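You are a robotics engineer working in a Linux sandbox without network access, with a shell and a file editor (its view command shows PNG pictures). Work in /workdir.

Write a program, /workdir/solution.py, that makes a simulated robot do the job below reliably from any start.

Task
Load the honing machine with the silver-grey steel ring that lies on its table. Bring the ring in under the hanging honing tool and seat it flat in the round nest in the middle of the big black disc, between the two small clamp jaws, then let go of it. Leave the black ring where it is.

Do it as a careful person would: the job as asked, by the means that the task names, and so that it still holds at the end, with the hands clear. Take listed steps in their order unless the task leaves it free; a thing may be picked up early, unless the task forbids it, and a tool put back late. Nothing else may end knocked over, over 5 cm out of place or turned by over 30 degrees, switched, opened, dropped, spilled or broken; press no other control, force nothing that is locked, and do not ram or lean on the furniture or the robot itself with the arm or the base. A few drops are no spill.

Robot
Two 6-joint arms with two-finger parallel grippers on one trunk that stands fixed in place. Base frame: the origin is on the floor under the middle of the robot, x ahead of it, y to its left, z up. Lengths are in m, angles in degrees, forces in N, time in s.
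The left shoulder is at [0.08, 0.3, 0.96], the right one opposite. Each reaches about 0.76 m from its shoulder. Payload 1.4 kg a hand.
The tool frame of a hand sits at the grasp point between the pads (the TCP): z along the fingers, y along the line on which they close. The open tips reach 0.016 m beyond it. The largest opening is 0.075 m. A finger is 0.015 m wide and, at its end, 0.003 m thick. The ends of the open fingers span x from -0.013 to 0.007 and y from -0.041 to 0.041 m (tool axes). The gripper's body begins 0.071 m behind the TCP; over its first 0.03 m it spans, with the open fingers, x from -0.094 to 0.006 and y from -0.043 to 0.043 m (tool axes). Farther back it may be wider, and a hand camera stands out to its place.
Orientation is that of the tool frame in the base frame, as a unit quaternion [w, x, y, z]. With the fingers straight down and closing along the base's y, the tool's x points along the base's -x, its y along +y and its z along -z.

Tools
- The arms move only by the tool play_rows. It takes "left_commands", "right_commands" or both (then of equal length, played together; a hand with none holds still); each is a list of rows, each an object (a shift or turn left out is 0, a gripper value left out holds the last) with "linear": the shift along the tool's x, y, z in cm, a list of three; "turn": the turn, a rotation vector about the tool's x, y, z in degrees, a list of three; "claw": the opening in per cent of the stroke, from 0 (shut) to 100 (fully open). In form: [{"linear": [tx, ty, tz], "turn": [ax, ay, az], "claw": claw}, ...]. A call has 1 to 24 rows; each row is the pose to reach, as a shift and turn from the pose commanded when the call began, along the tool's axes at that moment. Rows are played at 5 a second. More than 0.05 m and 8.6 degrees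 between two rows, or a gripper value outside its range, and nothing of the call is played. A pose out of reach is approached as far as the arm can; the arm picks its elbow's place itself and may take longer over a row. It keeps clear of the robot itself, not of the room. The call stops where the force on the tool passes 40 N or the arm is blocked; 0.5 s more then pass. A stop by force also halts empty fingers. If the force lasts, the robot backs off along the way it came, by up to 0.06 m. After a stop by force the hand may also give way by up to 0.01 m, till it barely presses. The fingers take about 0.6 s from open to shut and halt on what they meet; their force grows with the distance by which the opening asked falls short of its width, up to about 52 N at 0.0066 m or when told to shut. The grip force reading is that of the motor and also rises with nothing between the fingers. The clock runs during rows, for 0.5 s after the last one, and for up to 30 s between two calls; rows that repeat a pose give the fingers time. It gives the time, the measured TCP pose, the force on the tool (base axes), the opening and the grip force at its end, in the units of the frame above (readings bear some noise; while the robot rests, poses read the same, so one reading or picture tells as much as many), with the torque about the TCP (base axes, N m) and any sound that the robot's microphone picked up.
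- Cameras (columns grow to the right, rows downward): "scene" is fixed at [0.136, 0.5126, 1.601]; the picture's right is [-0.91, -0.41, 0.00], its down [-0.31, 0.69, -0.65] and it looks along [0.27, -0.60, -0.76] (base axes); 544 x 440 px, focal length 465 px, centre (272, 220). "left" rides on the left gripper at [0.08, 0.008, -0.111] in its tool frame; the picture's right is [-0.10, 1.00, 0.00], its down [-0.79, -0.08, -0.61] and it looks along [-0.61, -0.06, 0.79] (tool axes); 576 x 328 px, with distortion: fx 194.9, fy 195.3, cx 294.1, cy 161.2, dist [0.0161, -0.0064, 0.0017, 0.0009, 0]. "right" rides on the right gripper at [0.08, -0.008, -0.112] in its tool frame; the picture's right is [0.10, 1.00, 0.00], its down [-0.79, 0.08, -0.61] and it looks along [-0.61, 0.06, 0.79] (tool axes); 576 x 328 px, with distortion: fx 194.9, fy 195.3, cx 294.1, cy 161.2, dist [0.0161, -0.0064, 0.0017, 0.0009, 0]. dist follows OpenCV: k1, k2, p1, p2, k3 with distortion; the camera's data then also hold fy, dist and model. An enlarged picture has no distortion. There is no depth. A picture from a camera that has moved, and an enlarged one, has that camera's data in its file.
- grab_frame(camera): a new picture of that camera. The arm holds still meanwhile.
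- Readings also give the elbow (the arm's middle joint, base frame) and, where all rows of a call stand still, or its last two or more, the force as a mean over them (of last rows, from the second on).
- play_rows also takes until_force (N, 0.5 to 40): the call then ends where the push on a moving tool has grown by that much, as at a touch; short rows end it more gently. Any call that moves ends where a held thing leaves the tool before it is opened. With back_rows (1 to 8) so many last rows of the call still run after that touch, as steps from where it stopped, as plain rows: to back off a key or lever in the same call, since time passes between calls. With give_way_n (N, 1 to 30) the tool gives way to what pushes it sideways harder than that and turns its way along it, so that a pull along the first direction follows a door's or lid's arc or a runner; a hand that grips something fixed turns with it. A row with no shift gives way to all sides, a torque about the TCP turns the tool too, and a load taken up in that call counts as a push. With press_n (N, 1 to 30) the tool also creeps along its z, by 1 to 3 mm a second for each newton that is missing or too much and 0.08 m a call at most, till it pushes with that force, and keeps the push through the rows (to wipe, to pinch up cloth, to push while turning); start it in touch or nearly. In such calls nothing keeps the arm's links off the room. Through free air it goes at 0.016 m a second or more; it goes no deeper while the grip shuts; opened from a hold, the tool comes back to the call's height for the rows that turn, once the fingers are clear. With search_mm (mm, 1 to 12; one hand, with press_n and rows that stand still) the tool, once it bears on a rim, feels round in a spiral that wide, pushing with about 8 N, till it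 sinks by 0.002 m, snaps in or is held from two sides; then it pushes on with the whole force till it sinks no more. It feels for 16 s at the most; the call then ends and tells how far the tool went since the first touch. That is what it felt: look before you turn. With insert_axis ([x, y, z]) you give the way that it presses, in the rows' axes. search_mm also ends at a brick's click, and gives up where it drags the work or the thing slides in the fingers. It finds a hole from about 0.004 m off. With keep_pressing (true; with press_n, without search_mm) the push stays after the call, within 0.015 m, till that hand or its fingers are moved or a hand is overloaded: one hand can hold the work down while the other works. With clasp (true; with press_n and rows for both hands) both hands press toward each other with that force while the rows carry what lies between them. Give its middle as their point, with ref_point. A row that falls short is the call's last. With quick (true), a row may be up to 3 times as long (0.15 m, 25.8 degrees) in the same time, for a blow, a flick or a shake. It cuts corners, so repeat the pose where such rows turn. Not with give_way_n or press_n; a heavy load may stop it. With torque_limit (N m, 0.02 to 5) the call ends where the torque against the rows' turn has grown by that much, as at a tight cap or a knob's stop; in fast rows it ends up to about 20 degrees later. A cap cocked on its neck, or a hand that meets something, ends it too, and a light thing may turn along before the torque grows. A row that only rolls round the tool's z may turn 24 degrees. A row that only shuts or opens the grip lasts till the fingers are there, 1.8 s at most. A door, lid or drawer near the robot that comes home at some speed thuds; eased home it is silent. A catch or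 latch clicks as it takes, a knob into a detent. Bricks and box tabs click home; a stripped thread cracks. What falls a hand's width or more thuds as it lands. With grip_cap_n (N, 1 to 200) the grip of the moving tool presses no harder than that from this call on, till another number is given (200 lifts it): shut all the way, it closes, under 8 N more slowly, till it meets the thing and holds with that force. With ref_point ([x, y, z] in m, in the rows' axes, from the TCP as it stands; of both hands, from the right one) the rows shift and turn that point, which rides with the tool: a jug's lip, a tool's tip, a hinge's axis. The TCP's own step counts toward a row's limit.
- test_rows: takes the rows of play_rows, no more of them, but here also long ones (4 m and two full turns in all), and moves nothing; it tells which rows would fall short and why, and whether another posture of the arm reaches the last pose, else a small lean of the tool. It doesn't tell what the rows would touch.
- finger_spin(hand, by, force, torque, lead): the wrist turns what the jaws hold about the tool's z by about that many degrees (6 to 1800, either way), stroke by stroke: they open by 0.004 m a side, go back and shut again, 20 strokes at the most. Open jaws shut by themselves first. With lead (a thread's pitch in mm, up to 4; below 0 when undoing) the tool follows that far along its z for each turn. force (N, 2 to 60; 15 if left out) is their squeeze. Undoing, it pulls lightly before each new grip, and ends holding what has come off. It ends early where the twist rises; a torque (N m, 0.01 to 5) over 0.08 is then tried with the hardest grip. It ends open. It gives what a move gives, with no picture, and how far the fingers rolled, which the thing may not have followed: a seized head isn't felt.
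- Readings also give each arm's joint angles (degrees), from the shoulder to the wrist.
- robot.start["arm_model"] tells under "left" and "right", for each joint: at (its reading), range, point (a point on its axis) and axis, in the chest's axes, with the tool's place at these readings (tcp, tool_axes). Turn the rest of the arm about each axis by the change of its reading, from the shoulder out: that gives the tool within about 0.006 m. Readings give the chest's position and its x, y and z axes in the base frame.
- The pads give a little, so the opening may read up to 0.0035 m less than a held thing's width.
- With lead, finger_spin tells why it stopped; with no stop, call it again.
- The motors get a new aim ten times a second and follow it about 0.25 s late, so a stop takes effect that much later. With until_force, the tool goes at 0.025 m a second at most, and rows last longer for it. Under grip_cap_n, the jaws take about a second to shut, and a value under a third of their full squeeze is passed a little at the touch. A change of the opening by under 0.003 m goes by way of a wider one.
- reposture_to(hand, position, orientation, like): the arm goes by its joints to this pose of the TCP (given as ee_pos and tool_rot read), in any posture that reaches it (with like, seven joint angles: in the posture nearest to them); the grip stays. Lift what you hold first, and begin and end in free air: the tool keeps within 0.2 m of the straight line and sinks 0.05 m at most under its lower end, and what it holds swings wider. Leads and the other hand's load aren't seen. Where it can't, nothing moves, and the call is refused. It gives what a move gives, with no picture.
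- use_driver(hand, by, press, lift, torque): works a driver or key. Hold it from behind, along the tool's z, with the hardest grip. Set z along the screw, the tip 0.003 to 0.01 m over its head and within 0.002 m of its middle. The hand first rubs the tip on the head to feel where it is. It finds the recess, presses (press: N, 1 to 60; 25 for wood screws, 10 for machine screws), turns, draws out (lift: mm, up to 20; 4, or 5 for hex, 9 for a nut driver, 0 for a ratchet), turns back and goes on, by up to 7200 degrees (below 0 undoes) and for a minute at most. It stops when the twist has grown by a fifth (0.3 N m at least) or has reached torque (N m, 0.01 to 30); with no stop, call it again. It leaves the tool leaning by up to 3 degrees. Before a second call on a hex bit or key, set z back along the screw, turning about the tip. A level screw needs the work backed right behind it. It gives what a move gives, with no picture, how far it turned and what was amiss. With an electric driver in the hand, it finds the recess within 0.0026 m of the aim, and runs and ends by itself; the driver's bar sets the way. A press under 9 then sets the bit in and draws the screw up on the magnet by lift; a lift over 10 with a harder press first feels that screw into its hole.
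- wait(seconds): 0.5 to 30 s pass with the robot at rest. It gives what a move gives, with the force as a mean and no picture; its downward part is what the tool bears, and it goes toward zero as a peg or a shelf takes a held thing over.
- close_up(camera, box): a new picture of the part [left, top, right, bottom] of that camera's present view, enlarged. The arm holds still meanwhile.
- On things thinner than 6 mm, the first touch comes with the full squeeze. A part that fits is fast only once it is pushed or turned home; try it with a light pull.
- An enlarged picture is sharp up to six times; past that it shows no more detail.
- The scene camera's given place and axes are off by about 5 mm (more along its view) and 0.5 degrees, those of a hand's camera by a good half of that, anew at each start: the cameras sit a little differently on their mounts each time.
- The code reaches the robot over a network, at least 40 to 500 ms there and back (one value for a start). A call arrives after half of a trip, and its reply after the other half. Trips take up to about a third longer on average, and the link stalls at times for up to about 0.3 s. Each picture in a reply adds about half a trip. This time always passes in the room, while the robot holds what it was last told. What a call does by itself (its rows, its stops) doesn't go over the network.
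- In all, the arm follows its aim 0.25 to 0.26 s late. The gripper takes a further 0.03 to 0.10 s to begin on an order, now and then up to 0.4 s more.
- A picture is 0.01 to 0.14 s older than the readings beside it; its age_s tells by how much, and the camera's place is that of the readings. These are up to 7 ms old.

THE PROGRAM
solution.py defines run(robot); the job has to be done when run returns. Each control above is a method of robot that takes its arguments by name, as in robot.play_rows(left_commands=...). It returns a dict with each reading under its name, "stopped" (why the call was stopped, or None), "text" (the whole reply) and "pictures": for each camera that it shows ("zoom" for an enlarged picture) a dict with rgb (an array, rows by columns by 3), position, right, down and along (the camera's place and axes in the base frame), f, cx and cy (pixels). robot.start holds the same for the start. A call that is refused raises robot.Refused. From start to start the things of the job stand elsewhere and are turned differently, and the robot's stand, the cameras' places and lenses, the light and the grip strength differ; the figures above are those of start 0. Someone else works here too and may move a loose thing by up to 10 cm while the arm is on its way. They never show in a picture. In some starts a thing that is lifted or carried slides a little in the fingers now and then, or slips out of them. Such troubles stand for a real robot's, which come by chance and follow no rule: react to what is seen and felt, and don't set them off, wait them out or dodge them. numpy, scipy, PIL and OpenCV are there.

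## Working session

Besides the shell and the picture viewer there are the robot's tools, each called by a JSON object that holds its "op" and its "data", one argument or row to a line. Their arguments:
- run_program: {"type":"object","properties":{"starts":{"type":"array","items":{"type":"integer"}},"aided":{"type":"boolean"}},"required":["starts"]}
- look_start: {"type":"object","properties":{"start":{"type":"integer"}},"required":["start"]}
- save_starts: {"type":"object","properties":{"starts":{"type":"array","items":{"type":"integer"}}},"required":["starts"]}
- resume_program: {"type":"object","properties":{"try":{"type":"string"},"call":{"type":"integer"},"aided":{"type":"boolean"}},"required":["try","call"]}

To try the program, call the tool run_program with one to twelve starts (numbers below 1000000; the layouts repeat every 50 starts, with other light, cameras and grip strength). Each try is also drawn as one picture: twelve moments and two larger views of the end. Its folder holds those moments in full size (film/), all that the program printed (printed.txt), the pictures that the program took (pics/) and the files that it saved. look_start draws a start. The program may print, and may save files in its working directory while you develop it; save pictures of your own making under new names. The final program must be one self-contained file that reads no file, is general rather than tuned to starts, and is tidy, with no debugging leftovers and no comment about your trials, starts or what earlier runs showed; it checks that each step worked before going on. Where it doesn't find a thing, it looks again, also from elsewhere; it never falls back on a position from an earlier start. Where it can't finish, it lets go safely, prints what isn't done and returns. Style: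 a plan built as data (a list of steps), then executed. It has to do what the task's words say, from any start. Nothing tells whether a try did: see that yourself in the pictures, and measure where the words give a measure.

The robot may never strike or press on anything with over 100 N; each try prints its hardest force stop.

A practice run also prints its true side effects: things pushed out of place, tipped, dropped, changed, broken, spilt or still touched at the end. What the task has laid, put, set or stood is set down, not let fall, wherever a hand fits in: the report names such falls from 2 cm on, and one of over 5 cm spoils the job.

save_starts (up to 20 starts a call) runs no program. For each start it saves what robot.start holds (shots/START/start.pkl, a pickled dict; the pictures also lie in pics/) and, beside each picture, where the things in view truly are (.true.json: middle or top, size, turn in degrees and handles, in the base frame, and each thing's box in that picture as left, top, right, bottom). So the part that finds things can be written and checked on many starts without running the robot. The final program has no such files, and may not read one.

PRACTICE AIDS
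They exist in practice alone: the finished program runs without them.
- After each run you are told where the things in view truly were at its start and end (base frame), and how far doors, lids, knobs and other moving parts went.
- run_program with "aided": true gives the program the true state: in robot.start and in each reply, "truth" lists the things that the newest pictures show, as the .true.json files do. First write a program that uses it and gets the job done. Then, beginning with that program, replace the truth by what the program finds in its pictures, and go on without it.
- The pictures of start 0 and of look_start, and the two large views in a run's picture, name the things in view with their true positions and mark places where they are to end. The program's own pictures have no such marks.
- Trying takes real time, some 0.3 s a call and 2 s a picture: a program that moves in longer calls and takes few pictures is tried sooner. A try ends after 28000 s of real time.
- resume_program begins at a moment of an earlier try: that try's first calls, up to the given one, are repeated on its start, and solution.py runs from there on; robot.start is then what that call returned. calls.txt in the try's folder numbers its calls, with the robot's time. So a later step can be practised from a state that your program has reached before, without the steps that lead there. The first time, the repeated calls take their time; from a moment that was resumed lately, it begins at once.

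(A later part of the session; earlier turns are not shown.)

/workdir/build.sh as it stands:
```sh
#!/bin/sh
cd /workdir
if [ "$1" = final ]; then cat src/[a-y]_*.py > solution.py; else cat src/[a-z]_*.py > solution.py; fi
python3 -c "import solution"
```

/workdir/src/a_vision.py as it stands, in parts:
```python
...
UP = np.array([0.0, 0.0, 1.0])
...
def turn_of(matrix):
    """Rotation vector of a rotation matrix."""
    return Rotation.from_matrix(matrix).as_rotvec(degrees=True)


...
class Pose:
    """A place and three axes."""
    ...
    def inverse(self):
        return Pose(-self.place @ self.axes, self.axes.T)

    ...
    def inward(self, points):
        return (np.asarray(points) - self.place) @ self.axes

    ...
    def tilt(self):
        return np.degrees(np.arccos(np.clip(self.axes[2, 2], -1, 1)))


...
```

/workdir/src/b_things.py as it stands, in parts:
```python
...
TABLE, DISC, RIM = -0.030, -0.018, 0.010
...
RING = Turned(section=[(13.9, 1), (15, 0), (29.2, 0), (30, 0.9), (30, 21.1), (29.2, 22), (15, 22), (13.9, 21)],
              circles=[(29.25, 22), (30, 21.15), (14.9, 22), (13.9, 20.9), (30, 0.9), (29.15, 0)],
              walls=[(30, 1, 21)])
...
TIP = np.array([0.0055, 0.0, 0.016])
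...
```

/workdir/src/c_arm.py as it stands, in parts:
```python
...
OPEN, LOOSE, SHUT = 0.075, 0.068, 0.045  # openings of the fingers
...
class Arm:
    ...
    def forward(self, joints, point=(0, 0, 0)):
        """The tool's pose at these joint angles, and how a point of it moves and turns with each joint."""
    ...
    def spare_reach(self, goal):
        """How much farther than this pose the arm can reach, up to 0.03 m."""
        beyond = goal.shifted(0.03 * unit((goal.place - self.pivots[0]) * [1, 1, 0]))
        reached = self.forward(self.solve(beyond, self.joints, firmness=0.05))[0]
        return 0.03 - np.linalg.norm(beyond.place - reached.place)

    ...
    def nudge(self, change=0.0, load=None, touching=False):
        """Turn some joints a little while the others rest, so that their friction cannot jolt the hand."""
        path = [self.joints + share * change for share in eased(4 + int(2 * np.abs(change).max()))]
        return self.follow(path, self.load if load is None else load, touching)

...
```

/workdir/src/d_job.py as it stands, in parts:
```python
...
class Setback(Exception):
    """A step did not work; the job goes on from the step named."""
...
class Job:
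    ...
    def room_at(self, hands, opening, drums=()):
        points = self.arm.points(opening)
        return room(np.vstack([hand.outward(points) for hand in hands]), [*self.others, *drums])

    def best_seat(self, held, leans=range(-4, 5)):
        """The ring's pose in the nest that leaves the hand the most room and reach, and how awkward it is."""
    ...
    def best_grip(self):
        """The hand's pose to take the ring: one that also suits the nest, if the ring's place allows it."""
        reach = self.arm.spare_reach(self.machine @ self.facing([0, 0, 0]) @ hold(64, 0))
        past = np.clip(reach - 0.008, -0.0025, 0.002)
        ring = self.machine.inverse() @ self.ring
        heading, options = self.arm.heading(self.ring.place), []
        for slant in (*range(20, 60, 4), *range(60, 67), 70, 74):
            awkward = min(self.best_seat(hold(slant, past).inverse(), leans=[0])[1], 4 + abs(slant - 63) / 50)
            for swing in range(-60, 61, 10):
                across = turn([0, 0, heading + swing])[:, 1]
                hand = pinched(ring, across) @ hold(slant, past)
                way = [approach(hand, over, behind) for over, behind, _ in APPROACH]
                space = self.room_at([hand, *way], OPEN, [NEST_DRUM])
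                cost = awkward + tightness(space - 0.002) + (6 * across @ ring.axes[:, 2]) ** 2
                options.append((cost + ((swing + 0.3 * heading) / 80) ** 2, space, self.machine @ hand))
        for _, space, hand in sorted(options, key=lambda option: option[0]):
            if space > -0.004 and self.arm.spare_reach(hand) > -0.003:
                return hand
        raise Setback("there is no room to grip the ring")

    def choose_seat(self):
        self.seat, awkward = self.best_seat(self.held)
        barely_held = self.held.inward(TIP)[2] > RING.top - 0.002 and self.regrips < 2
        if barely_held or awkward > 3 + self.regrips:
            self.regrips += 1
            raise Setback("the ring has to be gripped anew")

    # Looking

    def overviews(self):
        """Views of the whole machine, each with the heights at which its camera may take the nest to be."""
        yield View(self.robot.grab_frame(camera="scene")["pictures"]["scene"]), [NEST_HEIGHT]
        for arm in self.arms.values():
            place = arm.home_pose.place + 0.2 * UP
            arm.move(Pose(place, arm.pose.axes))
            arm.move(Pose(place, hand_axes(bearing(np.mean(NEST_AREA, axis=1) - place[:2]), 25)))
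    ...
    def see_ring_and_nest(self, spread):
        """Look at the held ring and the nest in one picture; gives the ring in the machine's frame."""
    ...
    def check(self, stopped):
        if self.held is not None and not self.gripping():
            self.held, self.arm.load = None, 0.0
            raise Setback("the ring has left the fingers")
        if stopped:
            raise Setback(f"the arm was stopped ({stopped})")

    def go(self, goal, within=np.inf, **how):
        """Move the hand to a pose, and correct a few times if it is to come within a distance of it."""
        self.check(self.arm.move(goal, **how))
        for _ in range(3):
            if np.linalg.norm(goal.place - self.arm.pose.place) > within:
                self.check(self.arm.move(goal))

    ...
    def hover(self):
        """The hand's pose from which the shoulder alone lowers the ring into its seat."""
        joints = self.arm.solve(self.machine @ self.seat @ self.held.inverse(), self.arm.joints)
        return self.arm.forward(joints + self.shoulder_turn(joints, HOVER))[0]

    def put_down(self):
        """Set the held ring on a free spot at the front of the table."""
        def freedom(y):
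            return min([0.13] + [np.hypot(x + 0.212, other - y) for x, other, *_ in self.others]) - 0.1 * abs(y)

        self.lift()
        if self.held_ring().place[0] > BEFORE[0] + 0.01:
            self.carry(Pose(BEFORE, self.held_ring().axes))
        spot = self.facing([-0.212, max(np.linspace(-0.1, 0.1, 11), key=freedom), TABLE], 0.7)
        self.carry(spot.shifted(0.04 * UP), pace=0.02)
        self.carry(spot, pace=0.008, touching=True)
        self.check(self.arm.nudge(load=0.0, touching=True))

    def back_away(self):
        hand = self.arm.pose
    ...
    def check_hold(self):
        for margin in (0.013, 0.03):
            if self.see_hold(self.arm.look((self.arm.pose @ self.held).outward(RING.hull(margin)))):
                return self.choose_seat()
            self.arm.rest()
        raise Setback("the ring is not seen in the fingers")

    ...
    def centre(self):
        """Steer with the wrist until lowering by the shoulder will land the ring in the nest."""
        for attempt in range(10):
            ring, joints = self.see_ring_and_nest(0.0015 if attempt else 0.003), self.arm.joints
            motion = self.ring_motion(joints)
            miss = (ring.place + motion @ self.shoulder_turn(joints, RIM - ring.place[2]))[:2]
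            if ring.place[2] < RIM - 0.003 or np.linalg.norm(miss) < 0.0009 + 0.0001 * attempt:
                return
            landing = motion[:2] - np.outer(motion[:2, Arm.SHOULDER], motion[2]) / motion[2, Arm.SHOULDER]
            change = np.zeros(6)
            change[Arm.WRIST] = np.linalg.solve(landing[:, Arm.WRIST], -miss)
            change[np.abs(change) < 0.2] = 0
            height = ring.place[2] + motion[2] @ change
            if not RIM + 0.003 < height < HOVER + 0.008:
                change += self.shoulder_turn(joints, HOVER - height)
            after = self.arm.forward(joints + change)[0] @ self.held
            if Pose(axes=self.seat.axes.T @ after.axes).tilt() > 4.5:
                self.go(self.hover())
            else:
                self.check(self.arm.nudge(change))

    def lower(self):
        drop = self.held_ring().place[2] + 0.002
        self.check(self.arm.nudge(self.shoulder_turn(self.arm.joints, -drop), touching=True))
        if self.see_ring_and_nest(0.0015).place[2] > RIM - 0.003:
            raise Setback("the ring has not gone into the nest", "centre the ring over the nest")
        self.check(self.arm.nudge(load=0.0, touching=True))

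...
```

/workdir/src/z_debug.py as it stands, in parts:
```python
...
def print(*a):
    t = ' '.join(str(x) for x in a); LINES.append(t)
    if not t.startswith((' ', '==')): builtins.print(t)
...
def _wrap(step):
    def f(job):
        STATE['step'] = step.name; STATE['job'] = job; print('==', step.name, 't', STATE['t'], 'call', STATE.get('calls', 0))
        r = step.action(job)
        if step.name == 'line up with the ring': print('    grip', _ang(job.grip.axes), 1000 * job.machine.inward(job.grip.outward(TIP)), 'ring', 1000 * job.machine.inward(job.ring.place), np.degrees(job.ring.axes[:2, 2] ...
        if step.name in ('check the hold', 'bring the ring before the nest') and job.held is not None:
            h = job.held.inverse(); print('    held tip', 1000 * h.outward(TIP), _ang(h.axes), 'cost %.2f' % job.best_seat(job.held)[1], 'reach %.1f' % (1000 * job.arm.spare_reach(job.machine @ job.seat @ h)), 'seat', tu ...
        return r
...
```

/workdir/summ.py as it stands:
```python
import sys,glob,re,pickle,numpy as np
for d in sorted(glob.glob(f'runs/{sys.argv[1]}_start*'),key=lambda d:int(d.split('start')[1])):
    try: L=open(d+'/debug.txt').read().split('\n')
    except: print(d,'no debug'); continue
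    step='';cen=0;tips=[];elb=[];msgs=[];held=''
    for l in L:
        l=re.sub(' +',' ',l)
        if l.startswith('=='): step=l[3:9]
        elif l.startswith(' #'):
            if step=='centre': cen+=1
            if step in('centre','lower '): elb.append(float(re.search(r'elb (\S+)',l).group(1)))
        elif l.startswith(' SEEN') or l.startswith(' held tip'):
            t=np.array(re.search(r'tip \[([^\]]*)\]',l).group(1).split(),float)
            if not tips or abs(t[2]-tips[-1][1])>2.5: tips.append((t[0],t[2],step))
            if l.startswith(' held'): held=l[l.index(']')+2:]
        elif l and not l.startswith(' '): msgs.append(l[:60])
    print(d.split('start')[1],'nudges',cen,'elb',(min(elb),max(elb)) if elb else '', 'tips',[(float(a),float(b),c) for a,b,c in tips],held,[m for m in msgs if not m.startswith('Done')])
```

```bash
cd /workdir && python3 - <<'E'
import re
p='src/d_job.py'; s=open(p).read()
s=s.replace("past = np.clip(reach - 0.008, -0.0025, 0.002)","past = np.clip(reach - 0.008, -0.004, 0.002)")
old=s[s.index("    def choose_seat(self):"):s.index("    # Looking")]
s=s.replace(old,'''    def judge_hold(self, awkward):
        barely_held = self.held.inward(TIP)[2] > RING.top - 0.002 and self.regrips < 2
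        if awkward or barely_held:
            self.regrips += 1
            raise Setback("the ring has to be gripped anew")

''')
s=s.replace("                return self.choose_seat()\n","                return self.judge_hold(not 57 < 180 - self.held.tilt() < 71)\n")
s=s.replace("        self.choose_seat()\n","        self.seat, cost = self.best_seat(self.held)\n        self.judge_hold(cost > 3 + self.regrips)\n")
old=s[s.index("            after = self.arm.forward(joints + change)[0] @ self.held"):s.index("    def lower(self):")]
s=s.replace(old,'''            after = self.machine.inverse() @ self.arm.forward(joints + change)[0] @ self.held
            askew = Pose(axes=self.seat.axes.T @ after.axes).tilt() > 4.5
            cramped = self.room_at([Pose(0.005 * UP, after.axes) @ self.held.inverse()], LOOSE) < -0.001
            if askew or (cramped and attempt < 6):
                self.go(self.hover())
            else:
                self.check(self.arm.nudge(change))

''')
old=s[s.index("        if self.see_ring_and_nest(0.0015).place[2] > RIM - 0.003:"):s.index("        self.check(self.arm.nudge(load=0.0, touching=True))\n\n    def let_go")]
s=s.replace(old,'''        *aside, height = self.see_ring_and_nest(0.0015).place
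        if height > RIM - (0.001 if np.hypot(*aside) < 0.0015 else 0.003):
            raise Setback("the ring has not gone into the nest", "centre the ring over the nest")
''')
open(p,'w').write(s)
p='src/z_debug.py'; s=open(p).read()
s=s.replace("'reach %.1f' % (1000 * job.arm.spare_reach(job.machine @ job.seat @ h)), 'seat', turn_of(job.seat.axes) if job.seat else None)","'reach %.1f' % (1000 * job.arm.spare_reach(job.machine @ job.best_seat(job.held)[0] @ h)), 'seat', turn_of(job.best_seat(job.held)[0].axes))")
open(p,'w').write(s)
E
./build.sh; python3 - <<'E'
import glob,json
import numpy as np
rows=[]
for d in sorted(glob.glob('/workdir/shots/*'),key=lambda d:int(d.split('/')[-1])):
    fs=glob.glob(d+'/**/*scene*.true.json',recursive=True)
    if not fs: continue
    T=json.load(open(fs[0]))
    T=T if isinstance(T,list) else T.get('things',T)
    g={t['name']:t for t in T}
    print(d.split('/')[-1], {k:(np.round(v.get('centre',v.get('top')),3).tolist()) for k,v in g.items() if 'ring' in k or 'nest' in k})
E
```

```text
0 {'raw ring': [0.416, -0.12, 0.871], 'honing nest': [0.63, -0.03, 0.89], 'master ring': [0.46, 0.12, 0.871]}
1 {'raw ring': [0.439, -0.102, 0.871], 'honing nest': [0.63, -0.03, 0.89], 'master ring': [0.46, 0.128, 0.871]}
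2 {'raw ring': [0.478, -0.021, 0.871], 'honing nest': [0.68, 0.02, 0.89], 'master ring': [0.486, 0.137, 0.871]}
3 {'raw ring': [0.485, -0.117, 0.871], 'honing nest': [0.68, -0.03, 0.89], 'master ring': [0.488, 0.087, 0.871]}
4 {'raw ring': [0.426, -0.125, 0.871], 'honing nest': [0.63, -0.03, 0.89], 'master ring': [0.46, 0.116, 0.871]}
5 {'raw ring': [0.472, -0.062, 0.871], 'honing nest': [0.68, 0.02, 0.89], 'master ring': [0.479, 0.137, 0.871]}
6 {'raw ring': [0.52, -0.045, 0.871], 'honing nest': [0.73, 0.02, 0.89], 'master ring': [0.526, 0.137, 0.871]}
7 {'raw ring': [0.421, -0.128, 0.871], 'honing nest': [0.63, -0.03, 0.89], 'master ring': [0.444, 0.087, 0.871]}
8 {'raw ring': [0.467, -0.096, 0.871], 'honing nest': [0.68, -0.03, 0.89], 'master ring': [0.51, 0.087, 0.871]}
9 {'raw ring': [0.472, -0.065, 0.871], 'honing nest': [0.68, 0.02, 0.89], 'master ring': [0.51, 0.154, 0.871]}
10 {'raw ring': [0.472, -0.057, 0.871], 'honing nest': [0.68, 0.02, 0.89], 'master ring': [0.474, 0.137, 0.871]}
11 {'raw ring': [0.517, -0.044, 0.871], 'honing nest': [0.73, 0.02, 0.89], 'master ring': [0.56, 0.177, 0.871]}
12 {'raw ring': [0.521, 0.004, 0.871], 'honing nest': [0.73, 0.07, 0.89], 'master ring': [0.56, 0.226, 0.871]}
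13 {'raw ring': [0.515, -0.027, 0.871], 'honing nest': [0.73, 0.02, 0.89], 'master ring': [0.533, 0.137, 0.871]}
14 {'raw ring': [0.456, 0.031, 0.871], 'honing nest': [0.68, 0.07, 0.89], 'master ring': [0.473, 0.187, 0.871]}
15 {'raw ring': [0.5, -0.09, 0.871], 'honing nest': [0.73, -0.03, 0.89], 'master ring': [0.525, 0.087, 0.871]}
16 {'raw ring': [0.525, -0.048, 0.871], 'honing nest': [0.73, 0.02, 0.89], 'master ring': [0.56, 0.165, 0.871]}
17 {'raw ring': [0.474, -0.006, 0.871], 'honing nest': [0.68, 0.07, 0.89], 'master ring': [0.478, 0.187, 0.871]}
18 {'raw ring': [0.518, -0.056, 0.871], 'honing nest': [0.73, 0.02, 0.89], 'master ring': [0.56, 0.174, 0.871]}
19 {'raw ring': [0.486, -0.088, 0.871], 'honing nest': [0.68, -0.03, 0.89], 'master ring': [0.494, 0.087, 0.871]}
20 {'raw ring': [0.478, -0.067, 0.871], 'honing nest': [0.68, 0.02, 0.89], 'master ring': [0.51, 0.173, 0.871]}
21 {'raw ring': [0.469, -0.078, 0.871], 'honing nest': [0.68, -0.03, 0.89], 'master ring': [0.51, 0.129, 0.871]}
22 {'raw ring': [0.469, -0.068, 0.871], 'honing nest': [0.68, 0.02, 0.89]}
23 {'raw ring': [0.474, -0.066, 0.871], 'honing nest': [0.68, 0.02, 0.89], 'master ring': [0.51, 0.173, 0.871]}
24 {'raw ring': [0.492, -0.07, 0.871], 'honing nest': [0.68, 0.02, 0.89], 'master ring': [0.51, 0.157, 0.871]}
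25 {'raw ring': [0.464, -0.043, 0.871], 'honing nest': [0.68, 0.02, 0.89], 'master ring': [0.475, 0.137, 0.871]}
26 {'raw ring': [0.429, -0.124, 0.871], 'honing nest': [0.63, -0.03, 0.89], 'master ring': [0.429, 0.087, 0.871]}
27 {'raw ring': [0.529, 0.002, 0.871], 'honing nest': [0.73, 0.07, 0.89], 'master ring': [0.56, 0.229, 0.871]}
28 {'raw ring': [0.479, -0.047, 0.871], 'honing nest': [0.68, 0.02, 0.89]}
29 {'raw ring': [0.47, -0.027, 0.871], 'honing nest': [0.68, 0.02, 0.89], 'master ring': [0.51, 0.169, 0.871]}
```

{"op": "run_program", "data": {
  "starts": [6,13,11,15,56,63,66,68,20,21,22,26],
  "aided": true
}}

```text
start 6: the program ran to its end; ended at 51 s after 30 calls; force stops 0; side effects: none; picture: runs/018_start6/film.png
truly, at the start (base frame, m): raw ring middle [0.52, -0.045, 0.871], turned -157.0 degrees; honing nest top [0.73, 0.02, 0.89], turned -90.0 degrees; master ring middle [0.526, 0.137, 0.871], turned -90.0 degrees; clamp jaw middle [0.73, 0.089, 0.909], slid to -0.0 (shut 0.0, open 0.022); clamp jaw middle [0.73, -0.049, 0.909], slid to -0.0 (shut 0.0, open 0.022)
truly, at the end (base frame, m): raw ring middle [0.729, 0.019, 0.901], turned -163.0 degrees; honing nest top [0.73, 0.02, 0.89], turned -90.0 degrees; master ring middle [0.526, 0.137, 0.871], turned -90.0 degrees; clamp jaw middle [0.73, 0.089, 0.909], slid to -0.0 (shut 0.0, open 0.022); clamp jaw middle [0.73, -0.049, 0.909], slid to -0.0 (shut 0.0, open 0.022); honing mandrel middle [0.73, 0.02, 1.196], turned to 0.0 degrees (shut 0.0, open 360.0)
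truly, parts that move: clamp jaw slides from 0 (shut) to 22 (open) mm: -0 at the start, -0 to -0 on the way, -0 at the end; honing mandrel turns from 0 (shut) to 360 (open) degrees: 0 at the start, 0 to 0 on the way, 0 at the end
Done: the ring lies flat in the nest.

start 13: the program ran to its end; ended at 52 s after 33 calls; force stops 0; side effects: none; picture: runs/018_start13/film.png
truly, at the start (base frame, m): raw ring middle [0.515, -0.027, 0.871], turned 62.0 degrees; honing nest top [0.73, 0.02, 0.89], turned -90.0 degrees; master ring middle [0.533, 0.137, 0.871], turned -90.0 degrees; clamp jaw middle [0.73, 0.089, 0.909], slid to -0.0 (shut 0.0, open 0.022); clamp jaw middle [0.73, -0.049, 0.909], slid to -0.0 (shut 0.0, open 0.022)
truly, at the end (base frame, m): raw ring middle [0.728, 0.019, 0.901], turned 54.0 degrees; honing nest top [0.73, 0.02, 0.89], turned -90.0 degrees; master ring middle [0.533, 0.137, 0.871], turned -90.0 degrees; clamp jaw middle [0.73, 0.089, 0.909], slid to -0.0 (shut 0.0, open 0.022); clamp jaw middle [0.73, -0.049, 0.909], slid to -0.0 (shut 0.0, open 0.022); honing mandrel middle [0.73, 0.02, 1.196], turned to 0.0 degrees (shut 0.0, open 360.0)
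truly, parts that move: clamp jaw slides from 0 (shut) to 22 (open) mm: -0 at the start, -0 to -0 on the way, -0 at the end; honing mandrel turns from 0 (shut) to 360 (open) degrees: 0 at the start, 0 to 0 on the way, 0 at the end
Done: the ring lies flat in the nest.

start 11: the program ran to its end; ended at 79 s after 47 calls; force stops 0; side effects: none; picture: runs/018_start11/film.png
truly, at the start (base frame, m): raw ring middle [0.517, -0.044, 0.871], turned 15.0 degrees; honing nest top [0.73, 0.02, 0.89], turned -90.0 degrees; master ring middle [0.56, 0.177, 0.871], turned -90.0 degrees; clamp jaw middle [0.73, 0.089, 0.909], slid to -0.0 (shut 0.0, open 0.022); clamp jaw middle [0.73, -0.049, 0.909], slid to -0.0 (shut 0.0, open 0.022)
truly, at the end (base frame, m): raw ring middle [0.73, 0.02, 0.901], turned 13.0 degrees; honing nest top [0.73, 0.02, 0.89], turned -90.0 degrees; master ring middle [0.56, 0.177, 0.871], turned -90.0 degrees; clamp jaw middle [0.73, 0.089, 0.909], slid to -0.0 (shut 0.0, open 0.022); clamp jaw middle [0.73, -0.049, 0.909], slid to -0.0 (shut 0.0, open 0.022); honing mandrel middle [0.73, 0.02, 1.196], turned to 0.0 degrees (shut 0.0, open 360.0)
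truly, parts that move: clamp jaw slides from 0 (shut) to 22 (open) mm: -0 at the start, -0 to -0 on the way, -0 at the end; honing mandrel turns from 0 (shut) to 360 (open) degrees: 0 at the start, 0 to 0 on the way, 0 at the end
lower the ring into the nest: the ring has not gone into the nest
Done: the ring lies flat in the nest.

start 15: the program ran to its end; ended at 55 s after 27 calls; force stops 0; side effects: none; picture: runs/018_start15/film.png
truly, at the start (base frame, m): raw ring middle [0.5, -0.09, 0.871], turned 165.0 degrees; honing nest top [0.73, -0.03, 0.89], turned -90.0 degrees; master ring middle [0.525, 0.087, 0.871], turned -90.0 degrees; clamp jaw middle [0.73, -0.099, 0.909], slid to -0.0 (shut 0.0, open 0.022); clamp jaw middle [0.73, 0.039, 0.909], slid to -0.0 (shut 0.0, open 0.022)
truly, at the end (base frame, m): raw ring middle [0.73, -0.031, 0.901], turned 174.0 degrees; honing nest top [0.73, -0.03, 0.89], turned -90.0 degrees; master ring middle [0.525, 0.087, 0.871], turned -90.0 degrees; clamp jaw middle [0.73, -0.099, 0.909], slid to -0.0 (shut 0.0, open 0.022); clamp jaw middle [0.73, 0.039, 0.909], slid to -0.0 (shut 0.0, open 0.022); honing mandrel middle [0.73, -0.03, 1.196], turned to 0.0 degrees (shut 0.0, open 360.0)
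truly, parts that move: clamp jaw slides from 0 (shut) to 22 (open) mm: -0 at the start, -0 to -0 on the way, -0 at the end; honing mandrel turns from 0 (shut) to 360 (open) degrees: 0 at the start, 0 to 0 on the way, 0 at the end
Done: the ring lies flat in the nest.

start 56: the program ran to its end; ended at 54 s after 31 calls; force stops 0; side effects: none; picture: runs/018_start56/film.png
truly, at the start (base frame, m): raw ring middle [0.52, -0.045, 0.871], turned -157.0 degrees; honing nest top [0.73, 0.02, 0.89], turned -90.0 degrees; master ring middle [0.526, 0.137, 0.871], turned -90.0 degrees; clamp jaw middle [0.73, 0.089, 0.909], slid to -0.0 (shut 0.0, open 0.022); clamp jaw middle [0.73, -0.049, 0.909], slid to -0.0 (shut 0.0, open 0.022)
truly, at the end (base frame, m): raw ring middle [0.731, 0.02, 0.901], turned -163.0 degrees; honing nest top [0.73, 0.02, 0.89], turned -90.0 degrees; master ring middle [0.526, 0.137, 0.871], turned -90.0 degrees; clamp jaw middle [0.73, 0.089, 0.909], slid to -0.0 (shut 0.0, open 0.022); clamp jaw middle [0.73, -0.049, 0.909], slid to -0.0 (shut 0.0, open 0.022); honing mandrel middle [0.73, 0.02, 1.196], turned to 0.0 degrees (shut 0.0, open 360.0)
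truly, parts that move: clamp jaw slides from 0 (shut) to 22 (open) mm: -0 at the start, -0 to -0 on the way, -0 at the end; honing mandrel turns from 0 (shut) to 360 (open) degrees: 0 at the start, 0 to 0 on the way, 0 at the end
Done: the ring lies flat in the nest.

start 63: the program ran to its end; ended at 48 s after 29 calls; force stops 0; side effects: none; picture: runs/018_start63/film.png
truly, at the start (base frame, m): raw ring middle [0.515, -0.027, 0.871], turned 62.0 degrees; honing nest top [0.73, 0.02, 0.89], turned -90.0 degrees; master ring middle [0.533, 0.137, 0.871], turned -90.0 degrees; clamp jaw middle [0.73, 0.089, 0.909], slid to -0.0 (shut 0.0, open 0.022); clamp jaw middle [0.73, -0.049, 0.909], slid to -0.0 (shut 0.0, open 0.022)
truly, at the end (base frame, m): raw ring middle [0.728, 0.02, 0.901], turned 54.0 degrees; honing nest top [0.73, 0.02, 0.89], turned -90.0 degrees; master ring middle [0.53, 0.141, 0.871], turned -94.0 degrees; clamp jaw middle [0.73, 0.089, 0.909], slid to -0.0 (shut 0.0, open 0.022); clamp jaw middle [0.73, -0.049, 0.909], slid to -0.0 (shut 0.0, open 0.022); honing mandrel middle [0.73, 0.02, 1.196], turned to 0.0 degrees (shut 0.0, open 360.0)
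truly, parts that move: clamp jaw slides from 0 (shut) to 22 (open) mm: -0 at the start, -0 to -0 on the way, -0 at the end; honing mandrel turns from 0 (shut) to 360 (open) degrees: 0 at the start, 0 to 0 on the way, 0 at the end
Done: the ring lies flat in the nest.

start 66: the program ran to its end; ended at 59 s after 31 calls; force stops 0; side effects: none; picture: runs/018_start66/film.png
truly, at the start (base frame, m): raw ring middle [0.525, -0.048, 0.871], turned -160.0 degrees; honing nest top [0.73, 0.02, 0.89], turned -90.0 degrees; master ring middle [0.56, 0.165, 0.871], turned -90.0 degrees; clamp jaw middle [0.73, 0.089, 0.909], slid to -0.0 (shut 0.0, open 0.022); clamp jaw middle [0.73, -0.049, 0.909], slid to -0.0 (shut 0.0, open 0.022)
truly, at the end (base frame, m): raw ring middle [0.731, 0.019, 0.901], turned -149.0 degrees; honing nest top [0.73, 0.02, 0.89], turned -90.0 degrees; master ring middle [0.56, 0.165, 0.871], turned -90.0 degrees; clamp jaw middle [0.73, 0.089, 0.909], slid to -0.0 (shut 0.0, open 0.022); clamp jaw middle [0.73, -0.049, 0.909], slid to -0.0 (shut 0.0, open 0.022); honing mandrel middle [0.73, 0.02, 1.196], turned to 0.0 degrees (shut 0.0, open 360.0)
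truly, parts that move: clamp jaw slides from 0 (shut) to 22 (open) mm: -0 at the start, -0 to -0 on the way, -0 at the end; honing mandrel turns from 0 (shut) to 360 (open) degrees: 0 at the start, 0 to 0 on the way, 0 at the end
Done: the ring lies flat in the nest.

start 68: the program ran to its end; ended at 56 s after 33 calls; force stops 0; side effects: none; picture: runs/018_start68/film.png
truly, at the start (base frame, m): raw ring middle [0.518, -0.056, 0.871], turned -101.0 degrees; honing nest top [0.73, 0.02, 0.89], turned -90.0 degrees; master ring middle [0.56, 0.174, 0.871], turned -90.0 degrees; clamp jaw middle [0.73, 0.089, 0.909], slid to -0.0 (shut 0.0, open 0.022); clamp jaw middle [0.73, -0.049, 0.909], slid to -0.0 (shut 0.0, open 0.022)
truly, at the end (base frame, m): raw ring middle [0.729, 0.021, 0.901], turned -81.0 degrees; honing nest top [0.73, 0.02, 0.89], turned -90.0 degrees; master ring middle [0.56, 0.174, 0.871], turned -90.0 degrees; clamp jaw middle [0.73, 0.089, 0.909], slid to -0.0 (shut 0.0, open 0.022); clamp jaw middle [0.73, -0.049, 0.909], slid to -0.0 (shut 0.0, open 0.022); honing mandrel middle [0.73, 0.02, 1.196], turned to 0.0 degrees (shut 0.0, open 360.0)
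truly, parts that move: clamp jaw slides from 0 (shut) to 22 (open) mm: -0 at the start, -0 to -0 on the way, -0 at the end; honing mandrel turns from 0 (shut) to 360 (open) degrees: 0 at the start, 0 to 0 on the way, 0 at the end
Done: the ring lies flat in the nest.

start 20: the program ran to its end; ended at 97 s after 54 calls; force stops 0; side effects: none; picture: runs/018_start20/film.png
truly, at the start (base frame, m): raw ring middle [0.478, -0.067, 0.871], turned 92.0 degrees; honing nest top [0.68, 0.02, 0.89], turned -90.0 degrees; master ring middle [0.51, 0.173, 0.871], turned -90.0 degrees; clamp jaw middle [0.68, 0.089, 0.909], slid to -0.0 (shut 0.0, open 0.022); clamp jaw middle [0.68, -0.049, 0.909], slid to -0.0 (shut 0.0, open 0.022)
truly, at the end (base frame, m): raw ring middle [0.679, 0.02, 0.901], turned 115.0 degrees; honing nest top [0.68, 0.02, 0.89], turned -90.0 degrees; master ring middle [0.51, 0.173, 0.871], turned -90.0 degrees; clamp jaw middle [0.68, 0.089, 0.909], slid to -0.0 (shut 0.0, open 0.022); clamp jaw middle [0.68, -0.049, 0.909], slid to -0.0 (shut 0.0, open 0.022); honing mandrel middle [0.68, 0.02, 1.196], turned to 0.0 degrees (shut 0.0, open 360.0)
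truly, parts that move: clamp jaw slides from 0 (shut) to 22 (open) mm: -0 at the start, -0 to -0 on the way, -0 at the end; honing mandrel turns from 0 (shut) to 360 (open) degrees: 0 at the start, 0 to 0 on the way, 0 at the end
centre the ring over the nest: the ring and the nest are not both seen
centre the ring over the nest: the ring and the nest are not both seen
Done: the ring lies flat in the nest.

start 21: the program ran to its end; ended at 50 s after 29 calls; force stops 0; side effects: none; picture: runs/018_start21/film.png
truly, at the start (base frame, m): raw ring middle [0.469, -0.078, 0.871], turned 33.0 degrees; honing nest top [0.68, -0.03, 0.89], turned -90.0 degrees; master ring middle [0.51, 0.129, 0.871], turned -90.0 degrees; clamp jaw middle [0.68, -0.099, 0.909], slid to -0.0 (shut 0.0, open 0.022); clamp jaw middle [0.68, 0.039, 0.909], slid to -0.0 (shut 0.0, open 0.022)
truly, at the end (base frame, m): raw ring middle [0.681, -0.031, 0.901], turned 24.0 degrees; honing nest top [0.68, -0.03, 0.89], turned -90.0 degrees; master ring middle [0.51, 0.129, 0.871], turned -90.0 degrees; clamp jaw middle [0.68, -0.099, 0.909], slid to -0.0 (shut 0.0, open 0.022); clamp jaw middle [0.68, 0.039, 0.909], slid to -0.0 (shut 0.0, open 0.022); honing mandrel middle [0.68, -0.03, 1.196], turned to 0.0 degrees (shut 0.0, open 360.0)
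truly, parts that move: clamp jaw slides from 0 (shut) to 22 (open) mm: -0 at the start, -0 to -0 on the way, -0 at the end; honing mandrel turns from 0 (shut) to 360 (open) degrees: 0 at the start, 0 to 0 on the way, 0 at the end
Done: the ring lies flat in the nest.

start 22: the program ran to its end; ended at 74 s after 33 calls; force stops 0; side effects: none; picture: runs/018_start22/film.png
truly, at the start (base frame, m): raw ring middle [0.469, -0.068, 0.871], turned -141.0 degrees; honing nest top [0.68, 0.02, 0.89], turned -90.0 degrees; clamp jaw middle [0.68, 0.089, 0.909], slid to -0.0 (shut 0.0, open 0.022); clamp jaw middle [0.68, -0.049, 0.909], slid to -0.0 (shut 0.0, open 0.022)
truly, at the end (base frame, m): raw ring middle [0.68, 0.02, 0.901], turned -118.0 degrees; honing nest top [0.68, 0.02, 0.89], turned -90.0 degrees; master ring middle [0.51, 0.17, 0.871], turned -90.0 degrees; clamp jaw middle [0.68, 0.089, 0.909], slid to -0.0 (shut 0.0, open 0.022); clamp jaw middle [0.68, -0.049, 0.909], slid to -0.0 (shut 0.0, open 0.022); honing mandrel middle [0.68, 0.02, 1.196], turned to 0.0 degrees (shut 0.0, open 360.0)
truly, parts that move: clamp jaw slides from 0 (shut) to 22 (open) mm: -0 at the start, -0 to -0 on the way, -0 at the end; honing mandrel turns from 0 (shut) to 360 (open) degrees: 0 at the start, 0 to 0 on the way, 0 at the end
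Done: the ring lies flat in the nest.

start 26: the program ran to its end; ended at 50 s after 29 calls; force stops 0; side effects: none; picture: runs/018_start26/film.png
truly, at the start (base frame, m): raw ring middle [0.429, -0.124, 0.871], turned 103.0 degrees; honing nest top [0.63, -0.03, 0.89], turned -90.0 degrees; master ring middle [0.429, 0.087, 0.871], turned -90.0 degrees; clamp jaw middle [0.63, -0.099, 0.909], slid to -0.0 (shut 0.0, open 0.022); clamp jaw middle [0.63, 0.039, 0.909], slid to -0.0 (shut 0.0, open 0.022)
truly, at the end (base frame, m): raw ring middle [0.631, -0.03, 0.901], turned 96.0 degrees; honing nest top [0.63, -0.03, 0.89], turned -90.0 degrees; master ring middle [0.429, 0.087, 0.871], turned -90.0 degrees; clamp jaw middle [0.63, -0.099, 0.909], slid to -0.0 (shut 0.0, open 0.022); clamp jaw middle [0.63, 0.039, 0.909], slid to -0.0 (shut 0.0, open 0.022); honing mandrel middle [0.63, -0.03, 1.196], turned to 0.0 degrees (shut 0.0, open 360.0)
truly, parts that move: clamp jaw slides from 0 (shut) to 22 (open) mm: -0 at the start, -0 to -0 on the way, -0 at the end; honing mandrel turns from 0 (shut) to 360 (open) degrees: 0 at the start, 0 to 0 on the way, 0 at the end
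Done: the ring lies flat in the nest.
```

```bash
cd /workdir && python3 summ.py 018; cat runs/018_start63/debug.txt | grep -v "fit " | sed 's/  */ /g' | cut -c1-250; python3 - <<'E'
import pickle,numpy as np
L=pickle.load(open('runs/018_start63/log.pkl','rb'))
for l in L:
    print(l['call'],l['tag'],[(t['name'],t.get('centre')) for t in l['truth'] or [] if 'ring' in t['name']])
E
```

```text
6 nudges 1 elb (24.2, 27.4) tips [(-3.7, 11.5, 'check '), (-3.4, 8.6, 'lower ')] [-0. 66.2 0. ] cost 1.40 reach 1.8 seat [ 0.2 1. -22.1] []
11 nudges 7 elb (32.6, 35.8) tips [(-3.3, 10.9, 'check '), (-3.0, 17.7, 'centre')] [-0. 66.7 0. ] cost 1.12 reach 4.5 seat [ 0.2 1. -22.4] ['lower the ring into the nest: the ring has not gone into the']
13 nudges 2 elb (23.1, 28.7) tips [(-3.0, 12.0, 'check '), (-2.0, 14.6, 'centre'), (-2.3, 11.9, 'lower ')] [-0. 66.3 0. ] cost 1.94 reach -0.4 seat [ 0.2 1. -22.2] []
15 nudges 0 elb (40.9, 41.3) tips [(-5.7, 10.7, 'check ')] [-0. 64.2 0. ] cost 0.25 reach 12.7 seat [ 0. 0. 15.2] []
20 nudges 2 elb (55.1, 55.4) tips [(4.4, 11.9, 'check ')] [-0. 61.9 0. ] cost 0.26 reach 30.0 seat [-0.1 -1. -9.8] ['centre the ring over the nest: the ring and the nest are not', 'centre the ring over the nest: the ring and the nest are not']
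21 nudges 1 elb (52.3, 52.5) tips [(0.5, 11.6, 'check '), (1.8, 14.9, 'centre')] [-0. 63.7 0. ] cost 0.15 reach 26.5 seat [0. 0. 9.2] []
22 nudges 2 elb (58.8, 59.0) tips [(3.6, 13.0, 'check ')] [-0. 63.4 0. ] cost 0.18 reach 30.0 seat [-0.1 -1. -9.6] []
26 nudges 1 elb (82.4, 82.5) tips [(3.3, 10.5, 'check ')] [-0. 62.6 0. ] cost 0.19 reach 30.0 seat [ 0. 0. 10.1] []
56 nudges 2 elb (25.4, 26.3) tips [(-2.0, 11.5, 'check '), (-0.9, 15.2, 'centre')] [-0. 66.4 0. ] cost 1.79 reach 0.1 seat [ 0.2 1. -22.1] []
63 nudges 1 elb (25.2, 26.4) tips [(-4.1, 11.1, 'check ')] [-0. 63.9 0. ] cost 1.98 reach 2.7 seat [ -0.4 -2. -22.2] []
66 nudges 1 elb (36.2, 36.2) tips [(0.6, 12.7, 'check ')] [-0. 66. 0.] cost 0.44 reach 7.0 seat [ 0.1 1. -15.8] []
68 nudges 2 elb (37.0, 37.3) tips [(0.4, 10.3, 'check ')] [-0. 64.2 0. ] cost 0.28 reach 9.4 seat [ 0.1 1. -9.4] []
== find the nest t 0.0 call 0
== choose the arm t 0.0 call 1
== free the hand t 0.0 call 2
 #3 t3.6 miss [-1. 0.3 1.2] hand [-326.4 276.1 86.2] [-0.6 -1.3 -0. ] ask [-0. -1.8 -9. 9. 0. 0. ] got [-0.1 -1.8 -9. 9. 0. 0. ] lag [ 0.1 -0.4 -0.3 0.2 0. 0.1] elb 76.1 w 75.1 L0.0 TRUE ring [-215. -47. -30.] tilt 0
== look over the table t 3.6 call 3
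 #4 t7.2 miss [ 0.7 -0.7 -1.8] hand [-279.7 29. 98.2] [-6.2 37.7 -0.1] ask [ 9. -6.9 9. -9. 9. 9. ] got [ 9. -6.6 9. -9. 9. 9. ] lag [ 0.3 0.5 -0.3 -0.7 0.6 0.3] elb 86.8 w 75.1 L0.0 TRUE ring [-215. -47. -30.] tilt 0
 brightness 19 white 146 at [-193.3 123.6 -33.1]
 brightness 75 white 146 at [-220.8 -39.5 -28.8]
 brightness 19 white 146 at [-193.3 123.6 -33.1]
 brightness 75 white 146 at [-220.8 -39.5 -28.8]
 brightness 82 white 138 at [-217. -41. -30.5]
== line up with the ring t 7.2 call 6
 #7 t11.2 miss [-0.7 0.1 -1.2] hand [-252.1 -31.2 62. ] [-14.9 62.9 -0. ] ask [ 4.9 5.1 9. -9. 5.8 -7.6] got [ 4.9 5.1 9. -9. 5.9 -7.5] lag [ 0.3 0.7 0.4 -0.8 0.4 -0.5] elb 101.4 w 75.1 L0.0 TRUE ring [-215. -47. -30.] tilt 0
 #9 t13.3 miss [ 0.3 -0.8 -0.8] hand [-238. -36.4 39.9] [-15. 64.5 0.1] ask [-0.9 4.7 0.4 -7.2 -0.4 -1.3] got [-0.8 4.9 0.3 -7.2 -0.3 -1.3] lag [-0.3 0.5 0.5 -0.7 -0.4 -0.4] elb 101.7 w 75.1 L0.0 TRUE ring [-215. -47. -30.] tilt 0
 grip [-15. 64.7 0. ] [-221.2 -40. -19.1] ring [-217. -41. -30.5] [-1.8 -0.1] TRUE ring [-215. -47. -30.] tilt 0
== grip the ring t 13.3 call 10
 #11 t16.3 miss [-0.2 -0.3 -0.1] hand [-233.2 -37. -7.4] [-15. 64.6 0.1] ask [-0.6 5.9 3.1 -9. -0.6 -0.4] got [-0.6 5.9 3. -9. -0.3 -0.3] lag [-0.2 0.5 0.6 -0.9 -0.6 -0.5] elb 104.7 w 75.1 L0.0 TRUE ring [-215. -47. -30.] tilt 0
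== lift the ring t 17.9 call 12
 #13 t19.7 miss [ 0.4 -0.4 0.9] hand [-232.9 -37.4 -6.6] [-15.1 64.8 -0. ] ask [0. 0. 0. 0. 0. 0.] got [ 0. -0.1 0.1 -0.3 0. 0.1] lag [-0. 0.1 0.1 -0.1 -0.2 -0.2] elb 104.8 w 59.2 L0.9 TRUE ring [-215. -47. -30.] tilt 0
 #14 t21.9 miss [-0.1 -0.8 -1.1] hand [-233.5 -38. 32.3] [-15.4 64.7 -0.2] ask [ 0. -4.5 -3.3 7.9 -0.1 0. ] got [ 0. -4.5 -3. 7.4 -0.5 -0.1] lag [ 0. -0.9 -0.6 0.8 0.3 -0.1] elb 101.8 w 59.2 L1.0 TRUE ring [-215. -48. 8.] tilt 0
== check the hold t 21.9 call 14
 held tip [-4.1 0.3 11.1] [-0. 63.6 0. ] cost 4.62 reach -0.3 seat [ -0.5 -4. -15.6]
== bring the ring before the nest t 21.9 call 15
 #16 t26.0 miss [-0.6 -0.4 0.6] hand [-111.5 2.4 45.8] [-8. 63.2 0.2] ask [-9. 9. -9. 9. -2.7 -1.4] got [-9. 9. -9. 9. -2.9 -1.6] lag [-0.2 0.8 -0.2 -0.1 -0. -0.2] elb 68.2 w 59.2 L1.0 TRUE ring [-93. -5. 22.] tilt 2
 SEEN ring [-93.7 -3.4 21.2] tilt [ 1.8 -0.4] tip [-3.3 -0.1 11.5] [-0. 63.9 0. ] TRUE ring [-93. -5. 22.] tilt 2
 held tip [-3.3 -0.1 11.5] [-0. 63.9 0. ] cost 1.98 reach 2.7 seat [ -0.4 -2. -22.2]
== bring the ring under the tool t 26.0 call 17
 #18 t30.9 miss [0.6 0. 2. ] hand [-13.2 5.3 43.4] [-21.9 67.5 -0.1] ask [-7.9 9. -9. 7.6 -9. -9. ] got [-7.9 9. -9. 8.1 -9. -9. ] lag [-0.2 0.8 0.4 -0.2 -0.5 -0.6] elb 29.0 w 59.2 L1.0 TRUE ring [-1. 0. 20.] tilt 4
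== centre the ring over the nest t 30.9 call 18
 SEEN ring [-0.9 0.4 20.2] tilt [-3.2 0.6] tip [-2.4 -0. 11.3] [-0. 64. 0.] TRUE ring [-1. 0. 20.] tilt 4
 #20 t32.7 miss [ -1.1 -0. -13.2] hand [-14. 5.7 28.1] [-22.2 66.3 -0. ] ask [-0.2 1.8 -2.9 0.9 -0.8 0.4] got [-0.3 3. -3.3 1.4 -1. 0.4] lag [-0.1 -0.4 0.2 -0.3 -0.1 0.2] elb 25.7 w 59.2 L1.0 TRUE ring [-2. 1. 4.] tilt 3
 SEEN ring [-1. 0.3 4.1] tilt [-1.2 0.5] tip [-3.7 0.2 11.7] [-0. 64.8 0. ] TRUE ring [-2. 1. 4.] tilt 3
== lower the ring into the nest t 32.7 call 21
 #22 t34.6 miss [ 0.4 -1. 4.5] hand [-16.4 6.5 25.2] [-22.3 66. 0.1] ask [0. 0.5 0. 0. 0. 0. ] got [ 0.1 -0.2 0.7 -0.6 0. -0.1] lag [-0.1 1.1 -0.5 0.3 0.1 0.1] elb 26.4 w 59.2 L1.0 TRUE ring [-2. 1. 3.] tilt 3
 SEEN ring [-0.9 0.4 3. ] tilt [-1.1 0.4] tip [-4.1 0.4 11.5] [-0. 65. 0.] TRUE ring [-2. 1. 3.] tilt 3
 #24 t36.6 miss [-1.2 -1.5 -3. ] hand [-17.8 5.9 23.5] [-22.5 65.4 0.1] ask [0. 0. 0. 0. 0. 0.] got [ 0.1 0.6 -1.2 1.3 0.1 0. ] lag [-0.1 -1. 1.4 -1.5 -0. -0. ] elb 25.2 w 59.2 L0.0 TRUE ring [-2. 1. 2.] tilt 3
== let go t 36.6 call 24
 #26 t41.5 miss [-2.1 0.7 0.8] hand [-79.1 29.8 85.8] [-22.9 65.7 -0.3] ask [-0.1 -9. 9. -9. -0. 0. ] got [-0.1 -9. 9. -9. 0. 0.1] lag [-0.1 -0.9 -0.5 -0.3 0.1 -0.1] elb 65.0 w 68.4 L0.0 TRUE ring [-2. 0. 0.] tilt 0
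== check the seat t 41.5 call 26
 #27 t43.7 miss [ 1.2 -0.7 -5.2] hand [-95.5 25.7 74.8] [-15.6 49.6 0.2] ask [ 2.3 9. -9. 9. 7.3 6. ] got [ 2.4 9. -9. 9. 7.4 5.9] lag [ 0.2 -0.7 1.2 -0.5 0.3 0.3] elb 26.6 w 68.4 L0.0 TRUE ring [-2. 0. 0.] tilt 0
== withdraw t 43.7 call 28
 #29 t47.8 miss [-0.6 -0.2 5.1] hand [-241.2 68. 125.1] [-15.9 41. 0. ] ask [ 3. -9. 9. -1.3 0.3 3.4] got [ 3. -9. 9. -2. 0.5 3.3] lag [ 0.2 -0.4 -0.1 0.9 0.2 0.4] elb 78.4 w 68.4 L0.0 TRUE ring [-2. 0. 0.] tilt 0
Done: the ring lies flat in the nest.
1 find the nest [('raw ring', [0.515, -0.027, 0.871]), ('master ring', [0.533, 0.137, 0.871])]
2 choose the arm [('raw ring', [0.515, -0.027, 0.871]), ('master ring', [0.533, 0.137, 0.871])]
5 look over the table [('raw ring', [0.515, -0.027, 0.871]), ('master ring', [0.533, 0.137, 0.871])]
6 look over the table [('raw ring', [0.515, -0.027, 0.871]), ('master ring', [0.533, 0.137, 0.871])]
8 line up with the ring [('raw ring', [0.515, -0.027, 0.871]), ('master ring', [0.533, 0.137, 0.871])]
10 line up with the ring [('raw ring', [0.515, -0.027, 0.871]), ('master ring', [0.533, 0.137, 0.871])]
15 check the hold [('raw ring', [0.515, -0.028, 0.909]), ('master ring', [0.533, 0.137, 0.871])]
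17 bring the ring before  [('raw ring', [0.637, 0.015, 0.923]), ('master ring', [0.533, 0.137, 0.871])]
19 centre the ring over t [('raw ring', [0.729, 0.02, 0.921]), ('master ring', [0.533, 0.137, 0.871])]
21 centre the ring over t [('raw ring', [0.728, 0.021, 0.905]), ('master ring', [0.533, 0.137, 0.871])]
23 lower the ring into th [('raw ring', [0.728, 0.021, 0.904]), ('master ring', [0.533, 0.137, 0.871])]
28 check the seat [('raw ring', [0.728, 0.02, 0.901]), ('master ring', [0.53, 0.141, 0.871])]
```

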